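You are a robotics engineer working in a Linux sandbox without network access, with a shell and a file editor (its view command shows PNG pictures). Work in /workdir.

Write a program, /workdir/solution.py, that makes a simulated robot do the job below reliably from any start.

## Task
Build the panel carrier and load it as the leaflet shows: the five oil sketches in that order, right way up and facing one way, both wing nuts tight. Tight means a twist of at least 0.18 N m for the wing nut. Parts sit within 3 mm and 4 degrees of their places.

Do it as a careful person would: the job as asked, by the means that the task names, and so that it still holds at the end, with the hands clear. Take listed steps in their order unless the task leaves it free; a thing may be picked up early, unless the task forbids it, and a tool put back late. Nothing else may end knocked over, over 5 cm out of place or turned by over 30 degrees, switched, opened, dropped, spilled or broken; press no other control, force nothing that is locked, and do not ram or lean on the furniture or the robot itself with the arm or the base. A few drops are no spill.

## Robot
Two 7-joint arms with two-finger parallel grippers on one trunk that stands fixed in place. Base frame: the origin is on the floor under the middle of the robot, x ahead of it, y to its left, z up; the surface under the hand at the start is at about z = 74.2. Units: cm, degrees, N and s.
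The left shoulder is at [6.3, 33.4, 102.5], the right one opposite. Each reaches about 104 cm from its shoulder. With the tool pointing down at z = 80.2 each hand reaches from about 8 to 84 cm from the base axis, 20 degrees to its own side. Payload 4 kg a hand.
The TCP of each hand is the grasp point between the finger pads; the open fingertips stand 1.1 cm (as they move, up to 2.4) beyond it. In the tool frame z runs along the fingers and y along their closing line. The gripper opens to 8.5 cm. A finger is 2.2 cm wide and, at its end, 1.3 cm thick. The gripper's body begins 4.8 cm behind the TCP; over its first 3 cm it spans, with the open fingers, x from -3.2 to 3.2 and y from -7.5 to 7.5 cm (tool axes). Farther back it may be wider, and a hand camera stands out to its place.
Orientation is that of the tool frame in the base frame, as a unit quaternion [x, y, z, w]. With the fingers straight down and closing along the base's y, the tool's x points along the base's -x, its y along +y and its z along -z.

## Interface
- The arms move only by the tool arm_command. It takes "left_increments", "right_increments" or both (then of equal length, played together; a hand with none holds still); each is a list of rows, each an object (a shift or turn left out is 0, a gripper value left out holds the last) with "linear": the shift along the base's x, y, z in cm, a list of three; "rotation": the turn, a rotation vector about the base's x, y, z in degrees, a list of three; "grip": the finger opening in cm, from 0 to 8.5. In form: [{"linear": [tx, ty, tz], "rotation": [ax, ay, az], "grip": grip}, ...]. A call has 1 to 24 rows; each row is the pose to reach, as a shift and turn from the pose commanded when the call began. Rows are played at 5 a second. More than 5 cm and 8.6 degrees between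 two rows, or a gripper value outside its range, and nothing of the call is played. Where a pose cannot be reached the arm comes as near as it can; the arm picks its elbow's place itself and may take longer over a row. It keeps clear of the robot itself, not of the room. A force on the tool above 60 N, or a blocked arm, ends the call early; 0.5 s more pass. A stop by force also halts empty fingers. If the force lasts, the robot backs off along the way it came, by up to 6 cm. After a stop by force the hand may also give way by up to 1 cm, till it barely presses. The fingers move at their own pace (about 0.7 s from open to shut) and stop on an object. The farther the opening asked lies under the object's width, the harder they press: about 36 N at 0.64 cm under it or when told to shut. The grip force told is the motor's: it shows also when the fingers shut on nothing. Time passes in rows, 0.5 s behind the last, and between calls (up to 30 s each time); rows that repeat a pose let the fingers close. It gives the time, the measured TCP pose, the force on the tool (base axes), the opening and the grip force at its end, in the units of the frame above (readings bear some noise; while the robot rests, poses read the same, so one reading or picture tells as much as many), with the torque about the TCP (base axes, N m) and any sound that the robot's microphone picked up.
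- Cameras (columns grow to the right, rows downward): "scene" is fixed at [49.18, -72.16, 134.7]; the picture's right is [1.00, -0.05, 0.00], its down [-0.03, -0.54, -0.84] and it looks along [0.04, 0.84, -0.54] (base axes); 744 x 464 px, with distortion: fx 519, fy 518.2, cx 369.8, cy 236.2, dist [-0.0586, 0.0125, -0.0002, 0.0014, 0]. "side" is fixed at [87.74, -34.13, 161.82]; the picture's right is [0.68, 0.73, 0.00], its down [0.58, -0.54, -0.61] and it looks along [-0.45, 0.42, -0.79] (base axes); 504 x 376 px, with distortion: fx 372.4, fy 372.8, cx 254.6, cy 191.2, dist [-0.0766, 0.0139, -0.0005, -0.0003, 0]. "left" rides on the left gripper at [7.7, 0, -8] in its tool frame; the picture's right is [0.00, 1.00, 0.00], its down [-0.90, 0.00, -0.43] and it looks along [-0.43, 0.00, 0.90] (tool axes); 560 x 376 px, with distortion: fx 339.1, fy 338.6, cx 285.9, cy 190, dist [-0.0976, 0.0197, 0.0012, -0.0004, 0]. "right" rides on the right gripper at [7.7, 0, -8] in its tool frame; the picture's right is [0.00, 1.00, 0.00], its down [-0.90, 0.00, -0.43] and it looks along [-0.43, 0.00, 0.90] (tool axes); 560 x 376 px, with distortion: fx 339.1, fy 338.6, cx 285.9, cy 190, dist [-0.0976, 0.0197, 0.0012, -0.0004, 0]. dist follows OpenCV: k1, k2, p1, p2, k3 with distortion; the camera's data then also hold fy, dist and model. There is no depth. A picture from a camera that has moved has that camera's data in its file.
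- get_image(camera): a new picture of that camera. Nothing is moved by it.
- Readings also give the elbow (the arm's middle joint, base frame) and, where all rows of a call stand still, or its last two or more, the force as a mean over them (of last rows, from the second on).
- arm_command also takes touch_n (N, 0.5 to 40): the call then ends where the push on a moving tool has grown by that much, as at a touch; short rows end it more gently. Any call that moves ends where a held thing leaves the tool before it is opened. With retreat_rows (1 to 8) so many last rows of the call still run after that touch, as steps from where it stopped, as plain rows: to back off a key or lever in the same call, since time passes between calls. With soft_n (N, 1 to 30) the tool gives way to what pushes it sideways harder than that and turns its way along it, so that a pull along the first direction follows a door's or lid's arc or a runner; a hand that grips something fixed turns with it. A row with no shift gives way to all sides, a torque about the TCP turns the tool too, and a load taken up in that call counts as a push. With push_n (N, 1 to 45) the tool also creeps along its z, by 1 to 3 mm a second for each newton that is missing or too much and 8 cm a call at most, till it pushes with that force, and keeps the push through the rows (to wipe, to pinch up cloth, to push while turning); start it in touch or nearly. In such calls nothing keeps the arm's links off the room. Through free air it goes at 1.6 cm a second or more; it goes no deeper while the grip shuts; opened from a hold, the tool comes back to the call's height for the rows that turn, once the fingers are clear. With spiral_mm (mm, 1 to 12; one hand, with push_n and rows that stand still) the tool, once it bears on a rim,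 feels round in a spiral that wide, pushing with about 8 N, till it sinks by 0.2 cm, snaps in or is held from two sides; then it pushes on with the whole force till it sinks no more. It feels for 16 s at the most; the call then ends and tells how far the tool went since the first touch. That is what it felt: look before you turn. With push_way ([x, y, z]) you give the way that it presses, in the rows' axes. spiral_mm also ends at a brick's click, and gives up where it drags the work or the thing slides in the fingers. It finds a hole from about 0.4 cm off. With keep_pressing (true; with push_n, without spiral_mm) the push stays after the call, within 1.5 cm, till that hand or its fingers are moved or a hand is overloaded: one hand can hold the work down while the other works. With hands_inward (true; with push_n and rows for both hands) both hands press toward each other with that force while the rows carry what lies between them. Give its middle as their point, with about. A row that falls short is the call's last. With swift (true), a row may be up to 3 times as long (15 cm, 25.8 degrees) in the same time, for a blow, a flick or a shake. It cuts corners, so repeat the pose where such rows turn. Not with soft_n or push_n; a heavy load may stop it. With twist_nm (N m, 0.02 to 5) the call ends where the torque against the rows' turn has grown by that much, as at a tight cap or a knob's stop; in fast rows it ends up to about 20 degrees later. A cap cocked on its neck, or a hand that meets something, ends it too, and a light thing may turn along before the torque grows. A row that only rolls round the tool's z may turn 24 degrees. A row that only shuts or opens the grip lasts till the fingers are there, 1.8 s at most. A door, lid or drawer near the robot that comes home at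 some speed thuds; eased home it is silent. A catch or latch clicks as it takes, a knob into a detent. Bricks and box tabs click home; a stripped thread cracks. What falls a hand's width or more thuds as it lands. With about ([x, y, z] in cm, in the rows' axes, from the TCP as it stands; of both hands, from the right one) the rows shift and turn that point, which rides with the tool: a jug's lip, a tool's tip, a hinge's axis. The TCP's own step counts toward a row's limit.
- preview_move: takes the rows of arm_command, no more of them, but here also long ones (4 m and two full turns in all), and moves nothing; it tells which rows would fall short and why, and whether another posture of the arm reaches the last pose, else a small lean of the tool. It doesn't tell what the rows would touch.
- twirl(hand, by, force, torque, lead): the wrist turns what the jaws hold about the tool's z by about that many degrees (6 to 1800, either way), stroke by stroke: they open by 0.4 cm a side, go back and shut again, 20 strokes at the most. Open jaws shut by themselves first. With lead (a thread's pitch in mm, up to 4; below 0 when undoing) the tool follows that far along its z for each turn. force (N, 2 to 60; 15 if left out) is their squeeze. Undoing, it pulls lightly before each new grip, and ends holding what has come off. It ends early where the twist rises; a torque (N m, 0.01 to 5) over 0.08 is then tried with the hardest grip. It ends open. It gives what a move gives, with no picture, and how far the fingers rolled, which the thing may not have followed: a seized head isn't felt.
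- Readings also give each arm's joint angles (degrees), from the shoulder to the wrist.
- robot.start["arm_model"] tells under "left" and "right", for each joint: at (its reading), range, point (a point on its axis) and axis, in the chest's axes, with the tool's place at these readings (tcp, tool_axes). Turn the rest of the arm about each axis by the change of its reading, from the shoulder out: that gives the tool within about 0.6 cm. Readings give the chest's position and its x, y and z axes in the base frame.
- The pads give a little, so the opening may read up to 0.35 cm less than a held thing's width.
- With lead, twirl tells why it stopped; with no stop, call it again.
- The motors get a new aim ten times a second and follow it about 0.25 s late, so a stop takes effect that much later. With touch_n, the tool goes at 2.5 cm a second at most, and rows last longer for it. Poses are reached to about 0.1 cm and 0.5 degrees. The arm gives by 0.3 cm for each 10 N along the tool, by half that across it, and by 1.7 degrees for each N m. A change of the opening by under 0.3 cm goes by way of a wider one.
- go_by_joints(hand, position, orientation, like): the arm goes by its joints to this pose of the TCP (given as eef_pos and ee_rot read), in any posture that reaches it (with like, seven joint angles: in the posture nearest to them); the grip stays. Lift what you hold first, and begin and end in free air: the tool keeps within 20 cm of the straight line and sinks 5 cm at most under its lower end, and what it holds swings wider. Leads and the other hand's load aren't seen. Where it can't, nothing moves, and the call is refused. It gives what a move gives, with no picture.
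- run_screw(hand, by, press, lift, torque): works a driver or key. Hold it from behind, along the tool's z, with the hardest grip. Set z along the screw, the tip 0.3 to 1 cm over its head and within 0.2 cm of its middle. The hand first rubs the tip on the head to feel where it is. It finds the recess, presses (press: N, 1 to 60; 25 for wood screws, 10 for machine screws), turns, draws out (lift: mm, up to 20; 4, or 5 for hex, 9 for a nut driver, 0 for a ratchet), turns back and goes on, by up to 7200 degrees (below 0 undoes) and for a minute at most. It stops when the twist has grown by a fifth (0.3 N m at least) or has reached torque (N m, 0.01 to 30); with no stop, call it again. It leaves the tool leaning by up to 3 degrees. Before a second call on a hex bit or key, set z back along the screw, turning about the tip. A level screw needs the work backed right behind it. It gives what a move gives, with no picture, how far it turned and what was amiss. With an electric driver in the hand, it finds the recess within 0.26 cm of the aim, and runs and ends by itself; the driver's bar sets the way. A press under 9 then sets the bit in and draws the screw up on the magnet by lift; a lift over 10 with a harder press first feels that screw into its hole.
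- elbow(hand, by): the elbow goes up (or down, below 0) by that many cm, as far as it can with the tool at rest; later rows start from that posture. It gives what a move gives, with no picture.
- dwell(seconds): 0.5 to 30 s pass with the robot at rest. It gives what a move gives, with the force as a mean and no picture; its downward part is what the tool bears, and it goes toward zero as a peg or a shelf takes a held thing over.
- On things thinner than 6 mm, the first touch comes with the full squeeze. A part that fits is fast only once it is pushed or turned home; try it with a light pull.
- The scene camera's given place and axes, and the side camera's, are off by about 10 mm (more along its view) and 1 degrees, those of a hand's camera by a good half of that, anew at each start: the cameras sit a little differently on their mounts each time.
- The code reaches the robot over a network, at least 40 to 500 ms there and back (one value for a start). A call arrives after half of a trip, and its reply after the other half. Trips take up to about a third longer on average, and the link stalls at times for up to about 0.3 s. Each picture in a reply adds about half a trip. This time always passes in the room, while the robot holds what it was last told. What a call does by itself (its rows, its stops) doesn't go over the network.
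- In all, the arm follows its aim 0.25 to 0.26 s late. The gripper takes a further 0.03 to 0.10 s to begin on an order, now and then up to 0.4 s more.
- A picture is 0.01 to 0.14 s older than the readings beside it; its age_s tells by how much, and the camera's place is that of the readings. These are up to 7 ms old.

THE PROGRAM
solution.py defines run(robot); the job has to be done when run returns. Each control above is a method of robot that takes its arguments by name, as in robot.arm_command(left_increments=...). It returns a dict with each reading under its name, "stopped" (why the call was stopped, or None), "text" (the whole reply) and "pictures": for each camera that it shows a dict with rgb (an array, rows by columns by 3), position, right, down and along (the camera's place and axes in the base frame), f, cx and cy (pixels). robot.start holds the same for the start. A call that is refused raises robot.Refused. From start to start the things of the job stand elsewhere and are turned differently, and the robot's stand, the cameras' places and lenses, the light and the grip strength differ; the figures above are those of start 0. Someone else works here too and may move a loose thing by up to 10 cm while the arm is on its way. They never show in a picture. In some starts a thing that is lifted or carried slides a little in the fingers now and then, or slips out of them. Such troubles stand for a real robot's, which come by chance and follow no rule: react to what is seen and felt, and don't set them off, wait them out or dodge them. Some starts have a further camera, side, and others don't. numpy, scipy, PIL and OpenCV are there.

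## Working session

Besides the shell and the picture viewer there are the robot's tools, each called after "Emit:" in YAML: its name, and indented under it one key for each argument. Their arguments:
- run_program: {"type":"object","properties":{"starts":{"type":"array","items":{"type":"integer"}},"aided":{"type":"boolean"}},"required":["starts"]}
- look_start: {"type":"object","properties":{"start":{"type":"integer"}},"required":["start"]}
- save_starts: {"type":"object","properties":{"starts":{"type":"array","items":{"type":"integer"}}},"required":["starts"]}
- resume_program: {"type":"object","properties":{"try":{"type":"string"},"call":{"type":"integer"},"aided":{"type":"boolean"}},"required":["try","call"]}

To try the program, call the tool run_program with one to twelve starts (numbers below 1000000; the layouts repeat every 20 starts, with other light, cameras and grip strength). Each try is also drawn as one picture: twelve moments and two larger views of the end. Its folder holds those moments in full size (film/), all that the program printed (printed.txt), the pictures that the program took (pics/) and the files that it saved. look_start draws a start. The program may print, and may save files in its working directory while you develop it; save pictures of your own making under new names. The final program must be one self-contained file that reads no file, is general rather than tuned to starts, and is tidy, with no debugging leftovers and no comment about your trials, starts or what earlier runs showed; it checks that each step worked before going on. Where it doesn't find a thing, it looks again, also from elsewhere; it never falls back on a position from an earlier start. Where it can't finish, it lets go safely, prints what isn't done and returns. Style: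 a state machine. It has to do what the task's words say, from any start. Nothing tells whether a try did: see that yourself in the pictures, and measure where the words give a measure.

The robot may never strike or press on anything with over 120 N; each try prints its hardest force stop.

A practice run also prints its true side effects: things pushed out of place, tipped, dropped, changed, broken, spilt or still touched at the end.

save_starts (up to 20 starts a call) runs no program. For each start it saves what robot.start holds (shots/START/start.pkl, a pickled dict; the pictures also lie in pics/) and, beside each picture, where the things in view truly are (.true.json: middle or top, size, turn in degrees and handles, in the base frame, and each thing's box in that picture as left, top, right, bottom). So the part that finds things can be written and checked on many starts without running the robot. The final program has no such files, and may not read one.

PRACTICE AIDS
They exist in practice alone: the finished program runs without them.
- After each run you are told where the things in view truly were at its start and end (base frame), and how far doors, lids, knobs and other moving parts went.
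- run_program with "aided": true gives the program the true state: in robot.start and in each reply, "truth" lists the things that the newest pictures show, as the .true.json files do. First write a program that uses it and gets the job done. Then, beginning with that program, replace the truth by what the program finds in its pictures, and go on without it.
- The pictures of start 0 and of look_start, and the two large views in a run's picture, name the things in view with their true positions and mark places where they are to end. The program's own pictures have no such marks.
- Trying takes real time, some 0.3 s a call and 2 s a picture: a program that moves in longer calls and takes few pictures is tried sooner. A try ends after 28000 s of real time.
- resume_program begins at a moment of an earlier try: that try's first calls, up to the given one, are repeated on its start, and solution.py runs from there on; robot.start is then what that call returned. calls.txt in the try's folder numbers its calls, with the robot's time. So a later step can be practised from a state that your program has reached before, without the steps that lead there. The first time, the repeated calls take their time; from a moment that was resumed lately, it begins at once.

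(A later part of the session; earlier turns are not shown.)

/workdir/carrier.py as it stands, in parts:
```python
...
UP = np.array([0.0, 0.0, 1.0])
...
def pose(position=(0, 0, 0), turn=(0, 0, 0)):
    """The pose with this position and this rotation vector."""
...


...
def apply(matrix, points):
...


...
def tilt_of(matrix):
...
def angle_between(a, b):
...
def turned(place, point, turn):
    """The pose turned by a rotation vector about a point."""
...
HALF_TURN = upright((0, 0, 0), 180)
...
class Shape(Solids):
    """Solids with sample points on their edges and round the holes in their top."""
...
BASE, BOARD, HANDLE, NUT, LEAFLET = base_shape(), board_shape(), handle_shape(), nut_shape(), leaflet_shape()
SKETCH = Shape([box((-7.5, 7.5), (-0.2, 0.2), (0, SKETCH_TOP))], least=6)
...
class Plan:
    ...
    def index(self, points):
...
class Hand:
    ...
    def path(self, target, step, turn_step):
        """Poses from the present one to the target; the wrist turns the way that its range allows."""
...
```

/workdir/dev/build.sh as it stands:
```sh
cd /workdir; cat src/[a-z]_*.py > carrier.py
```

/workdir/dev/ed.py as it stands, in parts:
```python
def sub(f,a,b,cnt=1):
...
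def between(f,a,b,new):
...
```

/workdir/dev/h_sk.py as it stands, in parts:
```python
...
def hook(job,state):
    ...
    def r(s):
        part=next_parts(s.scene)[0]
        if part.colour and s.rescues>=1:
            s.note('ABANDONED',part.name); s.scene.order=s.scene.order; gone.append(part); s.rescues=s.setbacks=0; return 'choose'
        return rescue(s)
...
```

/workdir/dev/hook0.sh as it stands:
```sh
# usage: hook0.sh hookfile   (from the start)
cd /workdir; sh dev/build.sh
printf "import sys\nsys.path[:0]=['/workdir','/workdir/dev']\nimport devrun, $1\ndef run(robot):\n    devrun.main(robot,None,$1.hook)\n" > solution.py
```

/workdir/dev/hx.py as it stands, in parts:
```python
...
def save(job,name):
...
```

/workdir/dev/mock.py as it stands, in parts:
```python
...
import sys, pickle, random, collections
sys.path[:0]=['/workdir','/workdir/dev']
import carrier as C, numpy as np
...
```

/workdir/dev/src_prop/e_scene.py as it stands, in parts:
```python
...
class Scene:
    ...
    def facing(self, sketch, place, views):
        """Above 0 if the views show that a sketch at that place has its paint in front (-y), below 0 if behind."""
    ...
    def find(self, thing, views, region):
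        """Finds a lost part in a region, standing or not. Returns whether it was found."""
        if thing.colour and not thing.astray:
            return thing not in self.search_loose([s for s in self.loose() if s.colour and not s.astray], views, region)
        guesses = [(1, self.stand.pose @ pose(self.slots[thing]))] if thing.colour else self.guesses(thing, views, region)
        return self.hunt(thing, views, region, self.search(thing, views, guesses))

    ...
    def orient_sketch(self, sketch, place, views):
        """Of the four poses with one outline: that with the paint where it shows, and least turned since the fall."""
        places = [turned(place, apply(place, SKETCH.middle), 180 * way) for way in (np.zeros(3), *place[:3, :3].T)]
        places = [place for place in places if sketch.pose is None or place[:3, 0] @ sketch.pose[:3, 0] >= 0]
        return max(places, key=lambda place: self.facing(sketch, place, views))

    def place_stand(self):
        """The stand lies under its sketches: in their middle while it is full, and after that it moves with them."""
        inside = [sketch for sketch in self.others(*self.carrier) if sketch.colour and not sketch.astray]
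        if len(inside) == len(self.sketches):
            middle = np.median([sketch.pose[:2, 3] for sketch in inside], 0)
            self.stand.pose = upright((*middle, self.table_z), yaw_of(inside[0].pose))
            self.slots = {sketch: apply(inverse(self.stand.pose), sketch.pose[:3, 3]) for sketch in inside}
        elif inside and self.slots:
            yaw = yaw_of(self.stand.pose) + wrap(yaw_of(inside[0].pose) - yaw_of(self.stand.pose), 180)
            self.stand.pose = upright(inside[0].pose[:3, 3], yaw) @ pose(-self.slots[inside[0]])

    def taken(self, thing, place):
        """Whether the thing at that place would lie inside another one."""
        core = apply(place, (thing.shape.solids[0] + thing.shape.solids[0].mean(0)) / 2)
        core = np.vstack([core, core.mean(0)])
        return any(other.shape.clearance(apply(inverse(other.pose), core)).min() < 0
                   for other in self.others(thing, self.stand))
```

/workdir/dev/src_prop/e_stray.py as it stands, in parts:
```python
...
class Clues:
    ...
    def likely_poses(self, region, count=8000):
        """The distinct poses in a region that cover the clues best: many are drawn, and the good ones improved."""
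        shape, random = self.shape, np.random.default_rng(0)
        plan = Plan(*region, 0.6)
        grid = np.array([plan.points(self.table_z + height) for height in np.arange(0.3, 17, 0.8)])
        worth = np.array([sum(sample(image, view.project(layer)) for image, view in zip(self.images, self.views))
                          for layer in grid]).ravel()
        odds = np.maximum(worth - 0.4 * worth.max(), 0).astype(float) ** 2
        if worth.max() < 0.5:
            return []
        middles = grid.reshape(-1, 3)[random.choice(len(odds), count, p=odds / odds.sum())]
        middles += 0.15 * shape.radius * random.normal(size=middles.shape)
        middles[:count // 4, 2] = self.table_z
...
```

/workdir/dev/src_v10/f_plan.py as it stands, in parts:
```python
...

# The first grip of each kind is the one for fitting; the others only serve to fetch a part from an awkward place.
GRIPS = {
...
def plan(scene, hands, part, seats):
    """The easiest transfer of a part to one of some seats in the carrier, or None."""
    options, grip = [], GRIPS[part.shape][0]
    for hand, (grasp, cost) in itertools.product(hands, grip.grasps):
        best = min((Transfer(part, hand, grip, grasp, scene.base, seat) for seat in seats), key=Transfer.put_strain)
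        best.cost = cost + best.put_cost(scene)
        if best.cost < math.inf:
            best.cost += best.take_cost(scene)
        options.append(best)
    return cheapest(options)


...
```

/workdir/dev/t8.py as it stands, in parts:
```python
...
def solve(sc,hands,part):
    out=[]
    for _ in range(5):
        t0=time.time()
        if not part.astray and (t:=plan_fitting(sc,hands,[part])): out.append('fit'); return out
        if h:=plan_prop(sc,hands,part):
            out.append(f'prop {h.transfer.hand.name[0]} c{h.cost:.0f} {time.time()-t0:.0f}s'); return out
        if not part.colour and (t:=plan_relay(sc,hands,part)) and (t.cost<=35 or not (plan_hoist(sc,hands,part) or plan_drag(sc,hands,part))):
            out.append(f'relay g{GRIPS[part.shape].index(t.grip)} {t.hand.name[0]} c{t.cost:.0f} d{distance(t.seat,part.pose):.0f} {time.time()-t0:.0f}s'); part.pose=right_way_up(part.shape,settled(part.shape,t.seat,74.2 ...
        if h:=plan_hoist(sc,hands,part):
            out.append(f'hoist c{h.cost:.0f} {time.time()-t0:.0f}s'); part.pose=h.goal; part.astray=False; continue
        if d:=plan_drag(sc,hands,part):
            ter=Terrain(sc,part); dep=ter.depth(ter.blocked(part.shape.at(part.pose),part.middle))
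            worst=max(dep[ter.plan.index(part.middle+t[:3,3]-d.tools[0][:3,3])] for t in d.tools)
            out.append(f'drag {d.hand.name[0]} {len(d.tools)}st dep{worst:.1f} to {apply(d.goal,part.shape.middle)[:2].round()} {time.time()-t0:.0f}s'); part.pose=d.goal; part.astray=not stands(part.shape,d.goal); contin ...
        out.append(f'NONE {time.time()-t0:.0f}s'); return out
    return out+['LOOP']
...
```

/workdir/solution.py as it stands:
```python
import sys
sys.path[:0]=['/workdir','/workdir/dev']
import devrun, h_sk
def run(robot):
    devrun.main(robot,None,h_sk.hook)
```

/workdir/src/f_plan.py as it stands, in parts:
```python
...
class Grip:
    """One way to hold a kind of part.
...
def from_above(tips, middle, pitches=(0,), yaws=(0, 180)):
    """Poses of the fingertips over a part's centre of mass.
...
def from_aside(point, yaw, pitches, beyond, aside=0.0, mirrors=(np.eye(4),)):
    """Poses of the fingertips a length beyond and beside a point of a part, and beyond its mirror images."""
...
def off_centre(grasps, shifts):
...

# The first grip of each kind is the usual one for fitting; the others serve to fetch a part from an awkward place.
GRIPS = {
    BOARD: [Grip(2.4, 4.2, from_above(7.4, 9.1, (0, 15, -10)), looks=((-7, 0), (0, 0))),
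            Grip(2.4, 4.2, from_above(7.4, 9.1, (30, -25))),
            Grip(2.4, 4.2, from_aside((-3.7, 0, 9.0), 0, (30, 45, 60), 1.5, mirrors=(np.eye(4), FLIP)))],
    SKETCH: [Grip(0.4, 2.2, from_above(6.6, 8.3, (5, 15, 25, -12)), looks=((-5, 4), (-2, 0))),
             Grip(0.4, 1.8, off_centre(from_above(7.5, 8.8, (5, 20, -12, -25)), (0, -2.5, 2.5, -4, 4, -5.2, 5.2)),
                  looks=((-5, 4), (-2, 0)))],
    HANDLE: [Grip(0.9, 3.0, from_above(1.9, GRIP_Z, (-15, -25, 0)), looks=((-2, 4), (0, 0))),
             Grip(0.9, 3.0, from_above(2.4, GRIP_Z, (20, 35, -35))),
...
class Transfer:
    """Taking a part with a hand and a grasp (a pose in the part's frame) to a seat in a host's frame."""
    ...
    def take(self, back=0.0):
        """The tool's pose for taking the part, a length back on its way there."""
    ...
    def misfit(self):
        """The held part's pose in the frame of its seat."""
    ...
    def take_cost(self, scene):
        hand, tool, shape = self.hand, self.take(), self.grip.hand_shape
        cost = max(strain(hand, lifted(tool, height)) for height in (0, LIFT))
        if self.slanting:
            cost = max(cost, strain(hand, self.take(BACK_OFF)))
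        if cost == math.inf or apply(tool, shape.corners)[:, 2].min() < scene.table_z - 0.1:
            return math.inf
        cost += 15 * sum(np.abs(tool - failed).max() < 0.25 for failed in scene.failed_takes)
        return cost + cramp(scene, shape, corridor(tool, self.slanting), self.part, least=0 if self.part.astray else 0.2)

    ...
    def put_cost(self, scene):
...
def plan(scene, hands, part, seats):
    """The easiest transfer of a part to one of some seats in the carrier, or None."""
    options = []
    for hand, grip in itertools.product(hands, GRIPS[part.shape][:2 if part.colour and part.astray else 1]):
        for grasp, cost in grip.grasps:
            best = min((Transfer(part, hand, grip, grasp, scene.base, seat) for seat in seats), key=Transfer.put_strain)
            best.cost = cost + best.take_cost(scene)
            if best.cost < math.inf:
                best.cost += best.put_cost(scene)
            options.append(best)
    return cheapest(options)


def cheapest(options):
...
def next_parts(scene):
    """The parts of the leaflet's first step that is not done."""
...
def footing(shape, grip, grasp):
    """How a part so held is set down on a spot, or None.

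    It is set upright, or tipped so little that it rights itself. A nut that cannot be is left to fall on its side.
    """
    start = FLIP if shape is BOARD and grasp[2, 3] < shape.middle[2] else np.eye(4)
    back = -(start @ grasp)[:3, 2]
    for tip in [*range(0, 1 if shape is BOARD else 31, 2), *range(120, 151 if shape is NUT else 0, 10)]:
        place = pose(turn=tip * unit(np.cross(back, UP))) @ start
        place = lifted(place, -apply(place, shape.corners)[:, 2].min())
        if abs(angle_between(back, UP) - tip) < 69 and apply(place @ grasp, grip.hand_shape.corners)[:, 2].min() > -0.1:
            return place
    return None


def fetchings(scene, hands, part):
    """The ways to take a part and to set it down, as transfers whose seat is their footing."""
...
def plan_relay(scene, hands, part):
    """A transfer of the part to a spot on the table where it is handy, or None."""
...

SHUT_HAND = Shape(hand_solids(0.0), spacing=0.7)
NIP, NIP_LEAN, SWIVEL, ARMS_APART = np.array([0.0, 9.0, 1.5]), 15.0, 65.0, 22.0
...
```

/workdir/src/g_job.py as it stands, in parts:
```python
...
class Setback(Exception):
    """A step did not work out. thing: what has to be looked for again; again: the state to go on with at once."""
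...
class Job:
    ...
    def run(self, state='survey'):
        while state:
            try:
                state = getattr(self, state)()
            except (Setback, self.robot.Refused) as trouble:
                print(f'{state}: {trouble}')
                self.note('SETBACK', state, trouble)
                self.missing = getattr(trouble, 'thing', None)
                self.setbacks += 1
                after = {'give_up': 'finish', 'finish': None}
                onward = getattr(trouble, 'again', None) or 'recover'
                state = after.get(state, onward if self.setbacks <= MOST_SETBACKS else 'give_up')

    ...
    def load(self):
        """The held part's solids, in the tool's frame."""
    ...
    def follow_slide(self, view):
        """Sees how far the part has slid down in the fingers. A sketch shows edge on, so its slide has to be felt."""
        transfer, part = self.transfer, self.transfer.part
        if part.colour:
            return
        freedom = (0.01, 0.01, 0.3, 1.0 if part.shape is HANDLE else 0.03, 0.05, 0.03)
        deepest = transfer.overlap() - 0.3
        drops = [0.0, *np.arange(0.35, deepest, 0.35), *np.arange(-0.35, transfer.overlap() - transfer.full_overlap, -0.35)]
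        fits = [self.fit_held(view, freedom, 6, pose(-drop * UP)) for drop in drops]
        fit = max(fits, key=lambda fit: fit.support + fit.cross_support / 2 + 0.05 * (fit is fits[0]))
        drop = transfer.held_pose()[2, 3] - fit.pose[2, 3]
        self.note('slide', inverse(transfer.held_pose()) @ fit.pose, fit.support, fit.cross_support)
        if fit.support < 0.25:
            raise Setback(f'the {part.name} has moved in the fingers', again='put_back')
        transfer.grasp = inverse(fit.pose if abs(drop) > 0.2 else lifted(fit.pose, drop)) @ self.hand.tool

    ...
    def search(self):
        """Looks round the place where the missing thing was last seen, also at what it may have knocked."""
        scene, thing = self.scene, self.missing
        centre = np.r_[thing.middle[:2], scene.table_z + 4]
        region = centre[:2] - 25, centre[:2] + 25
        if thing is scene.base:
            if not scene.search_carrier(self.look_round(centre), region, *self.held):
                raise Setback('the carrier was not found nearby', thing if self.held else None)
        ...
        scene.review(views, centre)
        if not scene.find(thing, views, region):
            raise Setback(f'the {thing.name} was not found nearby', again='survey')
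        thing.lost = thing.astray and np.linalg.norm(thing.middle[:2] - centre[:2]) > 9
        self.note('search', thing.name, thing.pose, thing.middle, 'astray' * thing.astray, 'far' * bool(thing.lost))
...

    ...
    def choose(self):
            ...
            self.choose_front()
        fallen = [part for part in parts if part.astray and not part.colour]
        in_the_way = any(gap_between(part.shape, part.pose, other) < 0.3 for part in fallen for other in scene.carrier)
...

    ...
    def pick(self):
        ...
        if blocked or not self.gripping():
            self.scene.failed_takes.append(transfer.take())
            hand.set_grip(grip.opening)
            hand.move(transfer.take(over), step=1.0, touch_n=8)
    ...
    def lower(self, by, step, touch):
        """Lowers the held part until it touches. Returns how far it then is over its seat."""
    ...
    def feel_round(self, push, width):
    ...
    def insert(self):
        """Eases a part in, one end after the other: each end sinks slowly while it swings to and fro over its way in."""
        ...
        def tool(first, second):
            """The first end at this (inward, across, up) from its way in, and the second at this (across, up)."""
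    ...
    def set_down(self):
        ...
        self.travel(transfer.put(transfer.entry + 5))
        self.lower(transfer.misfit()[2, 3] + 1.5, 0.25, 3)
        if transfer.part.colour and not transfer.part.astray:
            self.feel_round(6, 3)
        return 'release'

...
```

```bash
cd /workdir; cat dev/devrun.py | head -60; for s in 11 15 25 28; do echo == $s; grep -E "INJECTED|SETBACK|ABANDON| search | hunt|transfer (pur|blu|gre|yel|red)|review" runs/062_start$s/log.txt | cut -c1-200; done
```

```text
"""Development wrapper: logs, counts calls and pickles the job at each state."""
import json, sys, pickle, os, time, traceback
sys.path.insert(0,'/workdir')
import carrier as C
import numpy as np
_play=C.Hand.play
def play(self,poses,*a,**k):
    r=_play(self,poses,*a,**k)
    if r=='fell short' and 'push_n' not in k: note(None,'FELL SHORT',poses[-1],self.tool,self.stretch(poses[-1]),self.twist(poses[-1]),self.reading[self.name+'_joint angles'],self.reading['text'][-250:])
    return r
C.Hand.play=play
np.set_printoptions(precision=2,suppress=True,linewidth=220)
class Counting:
    def __init__(s,robot,n=0): s._r=robot; s.n=n; s.start=robot.start; s.Refused=robot.Refused; s.t=0; s.pics=0
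    def __getattr__(s,k):
        f=getattr(s._r,k)
        def g(**kw):
            r=f(**kw); s.n+=1; s.t=r.get('t',s.t); s.pics+=k=='get_image'
            if k=='get_image' and isinstance(r.get('truth'),list): open('truth.jsonl','a').write(json.dumps([s.n,s.pics,r['truth']])+'\n')
            return r
        return g
    def __reduce__(s): return (int,(0,))
def fmt(w):
    if isinstance(w,np.ndarray) and w.shape==(4,4): return '['+' '.join(f'{v:.2f}' for v in w[:3,3])+' | '+' '.join(f'{v:.1f}' for v in C.turn_of(w))+']'
    if isinstance(w,float): return f'{w:.2f}'
    if isinstance(w,tuple): return '('+' '.join(map(fmt,w))+')'
    return str(w)
SURVEYS=3; LOG=None; R=None; T0=time.time()
def note(self,*w):
    print(f'{R.n} p{R.pics}',*map(fmt,w),file=LOG,flush=True)
C.Job.note=note; C.Scene.note=lambda s,*w: note(s,*w) if LOG else None
def shape_names(): return {id(v):k for k,v in vars(C).items() if isinstance(v,C.Shape)}
class P(pickle.Pickler):
    def persistent_id(s,o): return shape_names().get(id(o)) if isinstance(o,C.Shape) else None
class U(pickle.Unpickler):
    def persistent_load(s,k): return getattr(C,k)
def load(f):
    r=U(open(f,'rb')).load(); sc=r[0].scene
    for t in sc.things+[sc.table]: t.__dict__.setdefault('astray',False); t.__dict__.setdefault('lost',False)
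    [h.eye.__dict__.setdefault('softness',1.0) for h in r[0].hands]; sc.__dict__.setdefault('failed_takes',[]); r[0].__dict__.setdefault('rescues',0)
    if getattr(sc,'outline',None) is None:
        x=min(sc.base.pose[0,3]-9,30); sc.outline=np.array([(x,-55,sc.table_z),(85,-55,sc.table_z),(85,55,sc.table_z),(x,55,sc.table_z)],float)
    return r
STATES='prop rescue drag hoist gauge put_back thread_board lift survey read_leaflet search choose pick carry insert seat release check set_down start_nut straddle stroke recover give_up finish inspect'.split()
def main(robot,resume=None,hook=None):
    global LOG,R
    LOG=open('log.txt','w'); R=Counting(robot); state='survey'
    if resume:
        job,state,R.n=min((load(f) for f in resume.split(',')),key=lambda e:sum(np.linalg.norm(h.tool[:3,3]-robot.start.get(h.name+'_eef_pos',h.tool[:3,3])) for h in e[0].hands)); job.robot=R
        for h in job.hands:
            h.robot=R
            if 'left_eef_pos' in robot.start:
                old=h.tool; h.reading=robot.start; note(job,'resume diff',C.inverse(old)@h.tool)
    else: job=C.Job(R)
    for name in [n for n in STATES if hasattr(C.Job,n)]:
        def wrap(f,name=name):
            def g(self):
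                for h in self.hands: h.reading={k:v for k,v in h.reading.items() if k!='pictures'}
                P(open(f's{R.n:04d}_{name}.pkl','wb')).dump((self,name,R.n))
                note(self,'==',name,f't={R.t:.0f} real={time.time()-T0:.0f}')
== 11
81 p26 transfer purple right [50.73 -30.61 74.80 | 0.0 0.0 -89.5] [0.00 4.00 1.70 | 0.0 0.0 0.0] [-0.07 0.00 9.07 | 0.0 175.0 0.0] 0.40
98 p30 INJECTED purple 0.52 [53.12 -19.12 92.29 | 0.1 0.1 -77.7] [([54.7, -27.6, 82.7], -179.0, 90)]
98 p30 SETBACK carry the purple left the fingers
100 p30 == search t=237 real=380
108 p34 review nut 0.78
108 p34 hunt purple (0.82 0.65  90) (0.83 0.39  90)
108 p34 search purple [54.81 -32.63 82.71 | -82.1 -44.1 -43.8] [ 54.8  -27.63  82.69] astray 
108 p34 SETBACK rescue the purple cannot be gripped where it is
108 p34 == search t=250 real=411
116 p38 hunt purple (0.94 0.42  88) (0.94 0.70  90)
116 p38 search purple [54.86 -32.67 82.69 | -81.9 -44.5 -43.5] [ 54.81 -27.67  82.67] astray 
116 p38 ABANDONED purple
116 p38 SETBACK rescue the blue cannot be gripped where it is
116 p38 == search t=278 real=443
124 p42 search blue [61.93 -30.56 74.80 | 0.0 0.0 -89.7] [ 61.93 -30.56  79.8 ]  
124 p42 ABANDONED blue
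124 p42 transfer green right [45.13 -30.64 74.80 | 0.0 0.0 -89.7] [0.00 0.00 1.70 | 0.0 0.0 0.0] [-0.07 0.00 9.07 | 0.0 175.0 0.0] 0.39
141 p46 INJECTED green 0.49 [47.62 -22.68 93.04 | -0.0 0.2 -80.5] [([48.3, -19.4, 80.5], -78.0, 18)]
141 p46 SETBACK carry the green left the fingers
143 p46 == search t=346 real=509
151 p50 hunt green (0.48 0.58  162) (0.49 0.42  160)
151 p50 search green [47.45 -20.55 75.67 | -19.1 -0.1 -78.3] [ 48.41 -19.38  80.44] astray 
151 p50 transfer green right [47.45 -20.55 75.67 | -19.1 -0.1 -78.3] [0.00 0.00 1.70 | 0.0 0.0 0.0] [-5.10 -0.00 9.97 | -179.8 0.0 7.9] 8.22
184 p57 transfer yellow right [67.58 -30.44 74.80 | 0.0 0.0 -89.7] [0.00 -2.00 1.70 | 0.0 0.0 0.0] [-0.07 0.00 9.07 | 0.0 175.0 0.0] 0.86
201 p61 INJECTED yellow 0.80 [53.17 -14.08 92.93 | 0.0 0.1 -70.4] [([52.4, -12.5, 91.3], -71.0, 2)]
201 p61 SETBACK carry the yellow left the fingers
203 p61 == search t=480 real=648
211 p65 review nut 0.61
211 p65 hunt yellow
211 p65 SETBACK search the yellow was not found nearby
240 p79 hunt yellow
240 p79 SETBACK survey the yellow was not found
270 p93 hunt yellow
270 p93 SETBACK survey the yellow was not found
== 15
83 p27 transfer purple right [54.64 -34.82 74.79 | -0.0 -0.0 -106.3] [0.00 4.00 1.70 | 0.0 0.0 0.0] [-0.07 0.00 9.07 | 0.0 175.0 0.0] 0.14
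103 p31 INJECTED purple 0.69 [51.91 -15.47 92.34 | -0.1 0.2 -97.0] [([57.3, -16.6, 75.9], -109.0, 77)]
103 p31 SETBACK carry the purple left the fingers
105 p31 == search t=258 real=442
113 p35 review nut 0.26
113 p35 review nut 0.79
113 p35 hunt purple (1.00 0.83  77) (1.00 0.83  77) (1.00 0.83  77) (1.02 0.83  77) (0.91 0.44 R 90)
113 p35 search purple [52.79 -14.97 74.78 | -52.8 71.2 -91.4] [ 57.41 -16.55  75.89] astray 
113 p35 == search t=271 real=466
121 p39 review nut 0.83
121 p39 hunt nut
121 p39 SETBACK search the nut was not found nearby
150 p53 SETBACK rescue the purple cannot be gripped where it is
150 p53 == search t=350 real=610
159 p57 review nut 0.00
159 p57 review nut 0.82
159 p57 hunt purple (1.00 0.83  77) (1.04 0.83  77) (1.00 0.83  77) (1.00 0.83  77) (0.93 0.40 R 90)
159 p57 search purple [52.78 -14.96 74.78 | -52.6 70.5 -91.9] [ 57.39 -16.52  75.95] astray 
159 p57 == search t=398 real=651
167 p61 review nut 0.86
167 p61 hunt nut (0.09 0.40  131) (0.07 0.45  67) (0.08 0.49  57)
167 p61 SETBACK search the nut was not found nearby
196 p75 ABANDONED purple
196 p75 transfer blue right [65.37 -37.95 74.79 | -0.0 -0.0 -106.3] [0.00 2.00 1.70 | 0.0 0.0 0.0] [-0.07 0.00 9.07 | 0.0 175.0 0.0] 0.29
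213 p79 INJECTED blue 0.09 [63.90 -35.40 92.31 | 0.2 -0.1 -105.4] [([63.8, -35.4, 81.6], -105.0, 0)]
213 p79 SETBACK carry the blue left the fingers
215 p79 == search t=540 real=830
223 p83 review nut 0.00
223 p83 review nut 0.82
223 p83 hunt blue (0.18 0.42  173) (0.19 0.85  0) (0.19 0.85  0) (0.19 0.86  180)
223 p83 search blue [63.86 -35.35 76.62 | -0.0 0.0 -105.3] [ 63.87 -35.35  81.62] astray 
223 p83 == search t=554 real=853
231 p87 review nut 0.87
231 p87 hunt nut (0.12 0.37  142) (0.08 0.40  67) (0.08 0.38  61) (0.12 0.44  85) (0.07 0.37  121) (0.07 0.42  65) (0.08 0.42  59)
231 p87 SETBACK search the nut was not found nearby
== 25
77 p26 transfer purple right [47.61 -22.67 74.79 | -0.0 -0.0 -91.0] [0.00 4.00 1.70 | 0.0 0.0 0.0] [-0.07 0.00 9.07 | 0.0 175.0 0.0] 0.20
94 p30 INJECTED purple 0.43 [44.71 -12.05 92.24 | 0.6 0.3 -78.7] [([46.6, -19.0, 81.4], -1.0, 90)]
94 p30 SETBACK carry the purple left the fingers
96 p30 == search t=287 real=444
104 p34 review nut 0.83
104 p34 hunt purple (0.20 0.69  90) (0.18 0.45  91) (0.20 0.70  90) (0.20 0.70  90)
104 p34 search purple [46.73 -14.02 81.39 | 86.5 29.0 -30.8] [ 46.63 -19.02  81.4 ] astray 
104 p34 SETBACK rescue the purple cannot be gripped where it is
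104 p34 == search t=304 real=488
112 p38 hunt purple (0.22 0.52  91) (0.22 0.73  90) (0.21 0.35  96) (0.20 0.42  80)
112 p38 search purple [46.74 -14.05 81.41 | 86.7 29.1 -30.7] [ 46.65 -19.05  81.41] astray 
112 p38 ABANDONED purple
112 p38 transfer blue right [58.83 -22.89 74.79 | -0.0 -0.0 -91.1] [0.00 2.00 1.70 | 0.0 0.0 0.0] [-0.07 0.00 9.07 | 0.0 175.0 0.0] 0.21
128 p42 INJECTED blue 0.60 [47.77 -8.71 92.24 | 0.1 0.3 -74.6] [([46.6, -11.1, 80.1], 7.0, 84)]
128 p42 SETBACK carry the blue left the fingers
130 p42 == search t=407 real=590
138 p46 review nut 0.83
138 p46 review nut 0.81
138 p46 hunt blue (0.48 0.71  84) (0.46 0.49  84) (0.46 0.49  83) (0.48 0.71  84)
138 p46 search blue [45.57 -6.28 79.55 | 74.6 40.7 -25.8] [ 46.67 -11.13  80.07] astray 
138 p46 SETBACK rescue the blue cannot be gripped where it is
138 p46 == search t=423 real=623
146 p50 review nut 0.80
146 p50 review nut 0.84
146 p50 hunt blue (0.46 0.56  97) (0.42 0.40  83) (0.43 0.37  95) (0.49 0.41  84)
146 p50 search blue [45.43 -6.33 79.38 | 74.3 39.3 -24.7] [ 46.53 -11.17  79.98] astray 
146 p50 ABANDONED blue
146 p50 SETBACK rescue the green cannot be gripped where it is
146 p50 == search t=453 real=676
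154 p54 search green [41.72 -22.58 74.79 | -0.0 -0.0 -91.3] [ 41.72 -22.58  79.79]  
154 p54 ABANDONED green
154 p54 transfer yellow right [64.40 -22.99 74.79 | -0.0 -0.0 -90.9] [0.00 -2.00 1.70 | 0.0 0.0 0.0] [-0.07 0.00 9.07 | 0.0 175.0 0.0] 0.28
171 p58 INJECTED yellow 0.56 [48.83 -9.95 92.11 | 0.3 0.3 -74.9] [([50.6, -7.5, 78.5], -99.0, 47)]
171 p58 SETBACK carry the yellow left the fingers
173 p58 == search t=546 real=754
181 p62 review nut 0.80
181 p62 review nut 0.84
181 p62 hunt yellow (0.53 0.57  117) (0.51 0.47  115) (0.53 0.54  62) (0.53 0.56  117)
181 p62 search yellow [54.20 -8.53 74.95 | 42.2 -56.0 -85.1] [49.83 -7.69 77.23] astray 
181 p62 SETBACK rescue the yellow cannot be gripped where it is
181 p62 == search t=562 real=787
189 p66 review nut 0.83
189 p66 review nut 0.81
189 p66 hunt yellow (0.50 0.62  52) (0.51 0.55  125) (0.47 0.85  47) (0.53 0.55  115) (0.43 0.36 R 90) (0.43 0.37 R 90)
189 p66 search yellow [54.17 -8.43 75.04 | 29.9 -43.2 -90.6] [50.63 -7.57 78.47] astray 
189 p66 ABANDONED yellow
189 p66 transfer red right [53.22 -22.77 74.79 | -0.0 -0.0 -91.5] [0.00 -4.00 1.70 | 0.0 0.0 0.0] [-0.07 0.00 9.07 | 0.0 175.0 0.0] 0.19
205 p70 INJECTED red 0.63 [42.60 -10.39 92.28 | 0.1 -0.3 -74.8] [([50.8, -14.0, 79.8], -65.0, 57)]
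205 p70 SETBACK carry the red left the fingers
207 p70 == search t=640 real=862
215 p74 review nut 0.22
215 p74 hunt red (0.37 0.82  103) (0.38 0.78  103) (0.38 0.78  103) (0.38 0.82  76) (0.39 0.72 R 90)
215 p74 search red [62.13 -5.92 74.40 | 81.7 -44.7 -44.7] [57.92 -8.62 74.4 ] astray far
215 p74 == search t=656 real=888
223 p78 review nut 0.81
223 p78 hunt red (0.70 0.90  103) (0.70 0.90  103) (0.68 0.91  77) (0.70 0.89  104) (0.69 0.62 R 90)
223 p78 search red [62.10 -5.92 74.43 | 69.4 -38.5 -48.1] [57.99 -8.53 75.59] astray 
223 p78 == search t=680 real=907
231 p82 review nut 0.85
231 p82 hunt nut (0.62 0.82  1) (0.25 0.39  112) (0.42 0.53  125) (0.62 0.82 R 0) (0.31 0.41 R 118) (0.13 0.44 R 118) (0.41 0.40 R 118) (0.49 0.63 R 0) (0.19 0.40 R 118) (0.27 0.38 R 118) (0.14 0.35 R
231 p82 search nut [58.23 1.21 74.19 | -0.0 -0.0 -178.8] [58.23  1.21 75.31]  
231 p82 SETBACK rescue the red cannot be gripped where it is
231 p82 == search t=700 real=929
239 p86 review nut 0.81
239 p86 review nut 0.84
239 p86 hunt red (0.70 0.95  104) (0.70 0.95  104) (0.68 0.94  76) (0.69 0.62 R 90)
239 p86 search red [62.11 -5.93 74.45 | 69.3 -38.4 -48.3] [58.01 -8.53 75.63] astray 
239 p86 ABANDONED red
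== 28
82 p26 transfer purple right [46.90 -31.66 74.78 | 0.0 0.0 -77.6] [0.00 4.00 1.70 | 0.0 0.0 0.0] [0.07 -0.00 9.07 | -179.8 0.0 7.9] 0.19
100 p30 INJECTED purple 0.78 [45.10 -14.34 92.10 | -0.1 -3.4 53.7] [([49.4, -5.8, 83.4], -51.0, 90)]
100 p30 SETBACK carry the purple left the fingers
102 p30 == search t=277 real=447
110 p34 review nut 0.81
110 p34 hunt purple (0.37 0.87  90) (0.37 0.87  90)
110 p34 search purple [53.29 -2.63 83.38 | 23.0 -89.5 38.6] [49.41 -5.78 83.38] astray far
110 p34 == search t=292 real=477
118 p38 review handle 0.78
118 p38 review nut 0.80
118 p38 review nut 0.76
118 p38 hunt purple (0.45 0.83  90) (0.42 0.83  90) (0.42 0.83  90)
118 p38 search purple [53.33 -2.63 83.40 | 22.7 -89.4 38.6] [49.44 -5.77 83.41] astray 
118 p38 transfer purple left [53.33 -2.63 83.40 | 22.7 -89.4 38.6] [0.00 4.00 1.70 | 0.0 0.0 0.0] [5.47 0.00 10.06 | -0.0 -168.0 -0.0] 8.99
121 p38 SETBACK pick a move was stopped: fell short
154 p52 transfer purple left [53.33 -2.63 83.40 | 22.7 -89.4 38.6] [0.00 4.00 1.70 | 0.0 0.0 0.0] [5.47 0.00 10.06 | -0.0 -168.0 -0.0] 8.99
157 p52 SETBACK pick a move was stopped: fell short
188 p66 transfer purple left [53.33 -2.63 83.40 | 22.7 -89.4 38.6] [0.00 4.00 1.70 | 0.0 0.0 0.0] [5.47 0.00 10.06 | -0.0 -168.0 -0.0] 8.99
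191 p66 SETBACK pick a move was stopped: fell short
```

```bash
cd /workdir; ls runs/062_start25/pics | head -100 | tail -45 | tr '\n' ' '; grep "FELL SHORT" runs/062_start28/log.txt | head -2 | cut -c1-520; python - <<'EOF'
from PIL import Image
import glob
def pic(s,k): 
    f=sorted(glob.glob(f'/workdir/runs/062_start{s}/pics/*.png')); return Image.open(f[k]).convert('RGB')
sel=[(11,31),(11,33),(25,31),(25,33),(15,31),(15,33)]
W=Image.new('RGB',(560*3,376*2))
for i,(s,k) in enumerate(sel): W.paste(pic(s,k),(560*(i%3),376*(i//3)))
W.save('/workdir/view/a.png')
EOF
```

```text
086_right.png 088_right.json 088_right.png 097_right.json 097_right.png 101_right.json 101_right.png 104_right.json 104_right.png 109_right.json 109_right.png 117_scene.json 117_scene.png 121_right.json 121_right.png 123_right.json 123_right.png 126_right.json 126_right.png 128_right.json 128_right.png 131_right.json 131_right.png 133_right.json 133_right.png 135_right.json 135_right.png 137_right.json 137_right.png 140_right.json 140_right.png 143_right.json 143_right.png 147_right.json 147_right.png 155_scene.json 155_scene.png 159_right.json 159_right.png 161_right.json 161_right.png 163_right.json 163_right.png 165_right.json 165_right.png 121 p38 FELL SHORT [40.19 -11.69 97.03 | -41.2 93.9 18.8] [40.15 -11.87 98.82 | -41.3 93.8 19.0] 64.13 100.28 [92.6, 111.0, 157.7, 60.8, -65.1, 109.4, 113.1] t angles: [-40.5, 3.8, 0.4, 92.6, 0.1, 83.7, 91.6]
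157 p52 FELL SHORT [40.19 -11.69 97.03 | -41.2 93.9 18.8] [40.12 -11.48 102.43 | -43.0 93.6 18.1] 64.13 100.28 [80.2, 59.0, -1.4, 59.8, 65.5, 108.1, 41.8] ngles: [-4.1, 3.4, 39.7, 93.7, -2.4, 83.5, -85.5]
```

View /workdir/view/a.png

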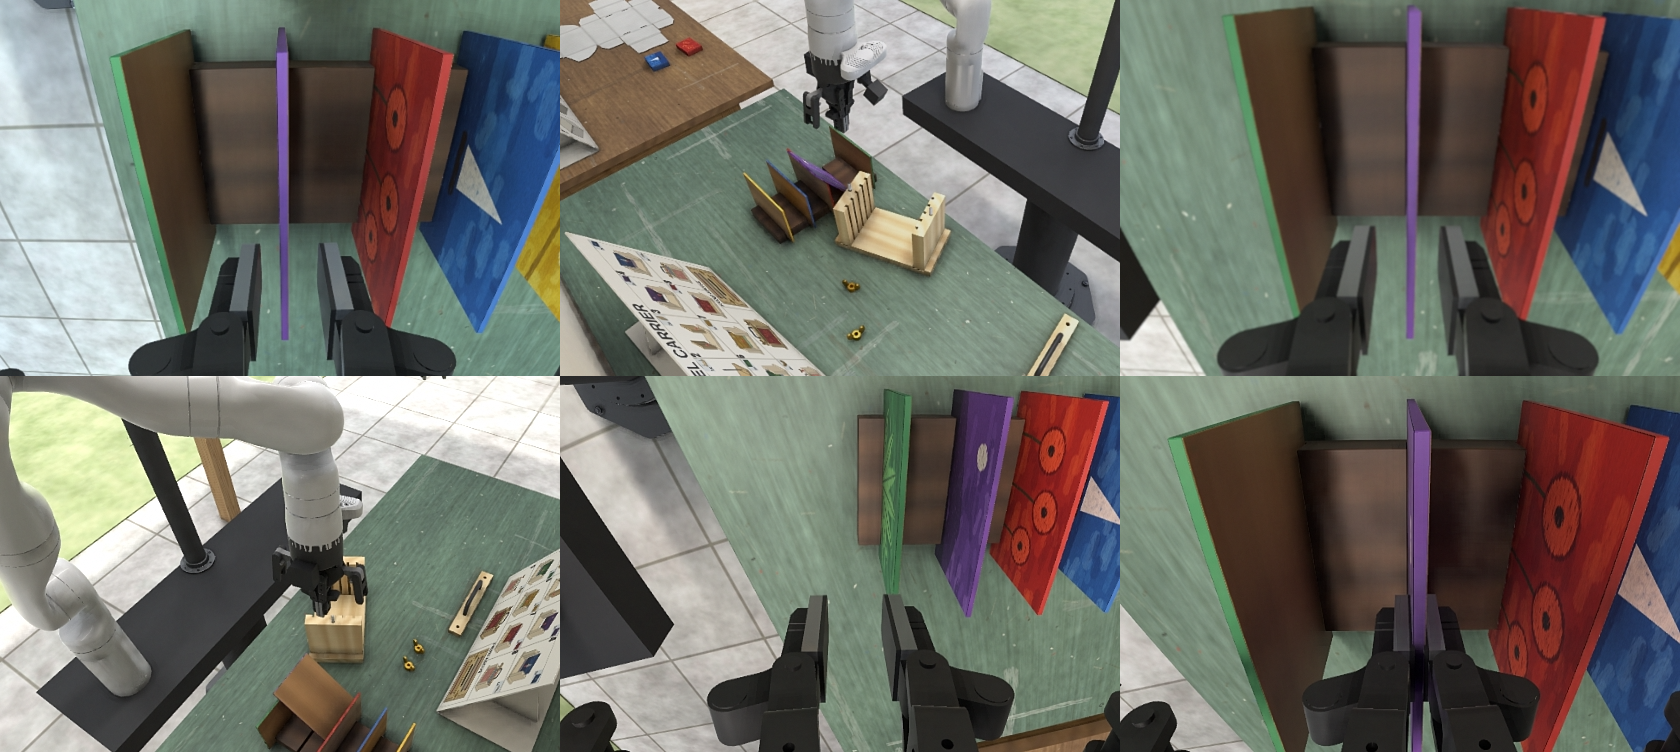

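```bash
cd /workdir; cat > /tmp/e4.py <<'EOF'
import sys; sys.path.insert(0,'/workdir/dev')
from ed import *
sub('f_plan.py',"""             Grip(0.4, 1.8, off_centre(from_above(7.5, 8.8, (5, 20, -12, -25)), (0, -2.5, 2.5, -4, 4, -5.2, 5.2)),
                  looks=((-5, 4), (-2, 0)))],
""","""             Grip(0.4, 1.8, off_centre(from_above(7.5, 8.8, (5, 20, -12, -25)), (0, -2.5, 2.5, -4, 4, -5.2, 5.2))),
             Grip(0.4, 2.0, from_aside((-5.8, 0, 8.5), 0, (30, 45, 60), 1.4))],
""")
sub('f_plan.py',"# The first grip of each kind is the usual one for fitting; the others serve to fetch a part from an awkward place.","# The first grip of each kind is the one for fitting; the others only serve to fetch a part from an awkward place.")
between('f_plan.py',"    options = []\n    for hand, grip in itertools.product(hands, GRIPS","    return cheapest(options)","""    options, grip = [], GRIPS[part.shape][0]
    for hand, (grasp, cost) in itertools.product(hands, grip.grasps):
        best = min((Transfer(part, hand, grip, grasp, scene.base, seat) for seat in seats), key=Transfer.put_strain)
        best.cost = cost + best.put_cost(scene)
        if best.cost < math.inf:
            best.cost += best.take_cost(scene)
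        options.append(best)
""")
sub('f_plan.py',"range(0, 1 if shape is BOARD else 31, 2)","range(0, 31 if shape in (HANDLE, NUT) else 1, 2)")
sub('f_plan.py',"""        cost += 15 * sum(np.abs(tool - failed)""","""        cost += self.part.astray * (angle_between(tool[:3, 2], -UP) / 35) ** 2 * bool(self.part.colour)
        cost += 15 * sum(np.abs(tool - failed)""")
sub('f_plan.py',"""        cost += self.part.astray * (angle_between(tool[:3, 2], -UP) / 35) ** 2 * bool(self.part.colour)
""","""        if self.part.colour and self.part.astray:
            cost += (angle_between(tool[:3, 2], -UP) / 25) ** 2
""")
sub('f_plan.py',"""SHUT_HAND = Shape(""",'''def plan_return(scene, hands, sketch):
    """A transfer of a fallen sketch to its slot in the stand, or None."""
    relays = []
    for way, turn in itertools.product(fetchings(scene, hands, sketch), (np.eye(4), HALF_TURN)):
        relays.append(Transfer(sketch, way.hand, way.grip, way.grasp, scene.table, scene.slot(sketch) @ turn))
        relays[-1].cost = way.cost + relays[-1].put_cost(scene)
    return cheapest(relays)


SHUT_HAND = Shape(''')
sub('e_scene.py',"guesses = [(1, self.stand.pose @ pose(self.slots[thing]))] if","guesses = [(1, self.slot(thing))] if")
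sub('e_scene.py',"    def taken(self, thing, place):","""    def slot(self, sketch):
        return self.stand.pose @ pose(self.slots[sketch])

    def taken(self, thing, place):""")
between('e_scene.py','        """Of the four poses with one outline','    def place_stand','''        """Of the four poses with one outline: that with the paint where it shows, and its top up or the way it rolled."""
        middle = apply(place, SKETCH.middle)
        top = sketch.pose[:3, 2] + (middle - sketch.middle) * (0.1, 0.1, 0)
        places = [turned(place, middle, 180 * way) for way in (np.zeros(3), *place[:3, :3].T)]
        return max((place for place in places if place[:3, 2] @ top >= 0), key=lambda place: self.facing(sketch, place, views))

''')
sub('e_stray.py',"np.arange(0.3, 17, 0.8)","np.arange(0.3, 19, 0.8)")
sub('g_job.py',"fallen = [part for part in parts if part.astray and not part.colour]","fallen = [part for part in parts if part.astray]")
sub('g_job.py',"""        if part.colour:
            raise Setback(f'the {part.name} cannot be gripped where it is', part)
        self.transfer = plan_relay(scene, hands, part)
        if not self.transfer or self.transfer.cost > 35:
""","""        self.transfer = (plan_return if part.colour else plan_relay)(scene, hands, part)
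        if not part.colour and (not self.transfer or self.transfer.cost > 35):
""")
sub('g_job.py',"""        self.lower(transfer.misfit()[2, 3] + 1.5, 0.25, 3)
        if transfer.part.colour and not transfer.part.astray:
            self.feel_round(6, 3)
""","""        if self.lower(transfer.misfit()[2, 3] + 1.5, 0.25, 3) > 0.8 and transfer.part.colour:
            self.feel_round(6, 4)
""")
sub('g_job.py',"""            self.scene.failed_takes.append(transfer.take())
""","")
sub('g_job.py',"""                self.setbacks += 1
""","""                self.setbacks += 1
                if state == 'pick':
                    self.scene.failed_takes.append(self.transfer.take())
""")
sub('g_job.py',"""        if not scene.find(thing, views, region):
            raise Setback(f'the {thing.name} was not found nearby', again='survey')
""","""        # A part that is not needed yet may lie under a fallen one; it is looked for again when its turn comes.
        can_wait = thing not in next_parts(scene) and any(part.astray for part in next_parts(scene))
        if not scene.find(thing, views, region) and not can_wait:
            raise Setback(f'the {thing.name} was not found nearby', again='survey')
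""")
EOF
python /tmp/e4.py; sed -i 's/if part.colour and s.rescues>=1:/if part.colour and s.rescues>=1 and (s.rescues>=4 or not plan_return(s.scene,s.hands,part)):/' dev/h_sk.py
sh dev/build.sh; cd dev; timeout 250 python -u mock.py 0.03 5 | tail -2; cat > v5.py <<'EOF'
from lv import *
import glob,time
for d in sys.argv[1:]:
    for f in sorted(glob.glob(f'/workdir/runs/{d}/s*_search.pkl')): pass
    seen=set()
    for f in sorted(glob.glob(f'/workdir/runs/{d}/s*_choose.pkl')):
        job,_,n=devrun.load(f); sc=job.scene
        for p in sc.sketches.values():
            if p.astray and not p.lost and p.name not in seen and p not in sc.carrier:
                seen.add(p.name); t0=time.time(); t=plan_return(sc,job.hands,p)
                print(d,n,p.name,p.middle.round(1),'tilt',round(tilt_of(p.pose)),'normal z',p.pose[2,1].round(2),'->',t and (t.hand.name,GRIPS[SKETCH].index(t.grip),round(t.cost,1),t.grasp[:3,3].round(1),round(angle_between(t.take()[:3,2],-UP))),f'{time.time()-t0:.0f}s',flush=True)
EOF
head -5 lv.py; python v5.py 062_start11 062_start15 062_start25 062_start28 060_start104
```

```text
The carrier is built and loaded, and both nuts are tight.
5 368 {'survey': 1, 'choose': 13, 'pick': 12, 'lift': 11, 'carry': 11, 'thread_board': 2, 'seat': 8, 'release': 8, 'check': 8, 'recover': 2, 'search': 2, 'gauge': 7, 'insert': 6, 'start_nut': 2, 'straddle': 4, 'stroke': 12, 'finish': 1}
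import sys, json, glob
sys.path[:0]=['/workdir','/workdir/dev']
from carrier import *
import devrun
from devrun import fmt, load
062_start11 108 purple [ 54.8 -27.6  82.7] tilt 90 normal z -0.55 -> ('left', 2, np.float64(62.2), array([ 6.3, -0. ,  9.3]), 66) 1s
062_start11 151 green [ 48.4 -19.4  80.4] tilt 18 normal z -0.23 -> ('right', 1, np.float64(8.5), array([-5.1, -0. , 10. ]), 15) 5s
062_start15 113 purple [ 57.4 -16.5  75.9] tilt 77 normal z -0.97 -> None 0s
062_start15 223 blue [ 63.9 -35.3  81.6] tilt 0 normal z -0.0 -> ('right', 1, np.float64(3.5), array([-0.1,  0. , 10. ]), 5) 13s
062_start25 104 purple [ 46.6 -19.   81.4] tilt 90 normal z 0.79 -> None 1s
062_start25 138 blue [ 46.7 -11.1  80.1] tilt 84 normal z 0.71 -> None 1s
062_start25 181 yellow [49.8 -7.7 77.2] tilt 63 normal z 0.89 -> None 0s
062_start25 223 red [58.  -8.5 75.6] tilt 77 normal z 0.97 -> None 0s
062_start28 118 purple [49.4 -5.8 83.4] tilt 90 normal z -0.18 -> ('right', 2, 8.1, array([ 6.6, -0. ,  9. ]), 32) 2s
060_start104 219 yellow [52.7 -4.  79. ] tilt 17 normal z 0.3 -> ('left', 2, np.float64(18.1), array([-6.3,  0. ,  9.3]), 34) 2s
```

```bash
cd /workdir; sh dev/hook0.sh h_sk
```

```text
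(no output)
```

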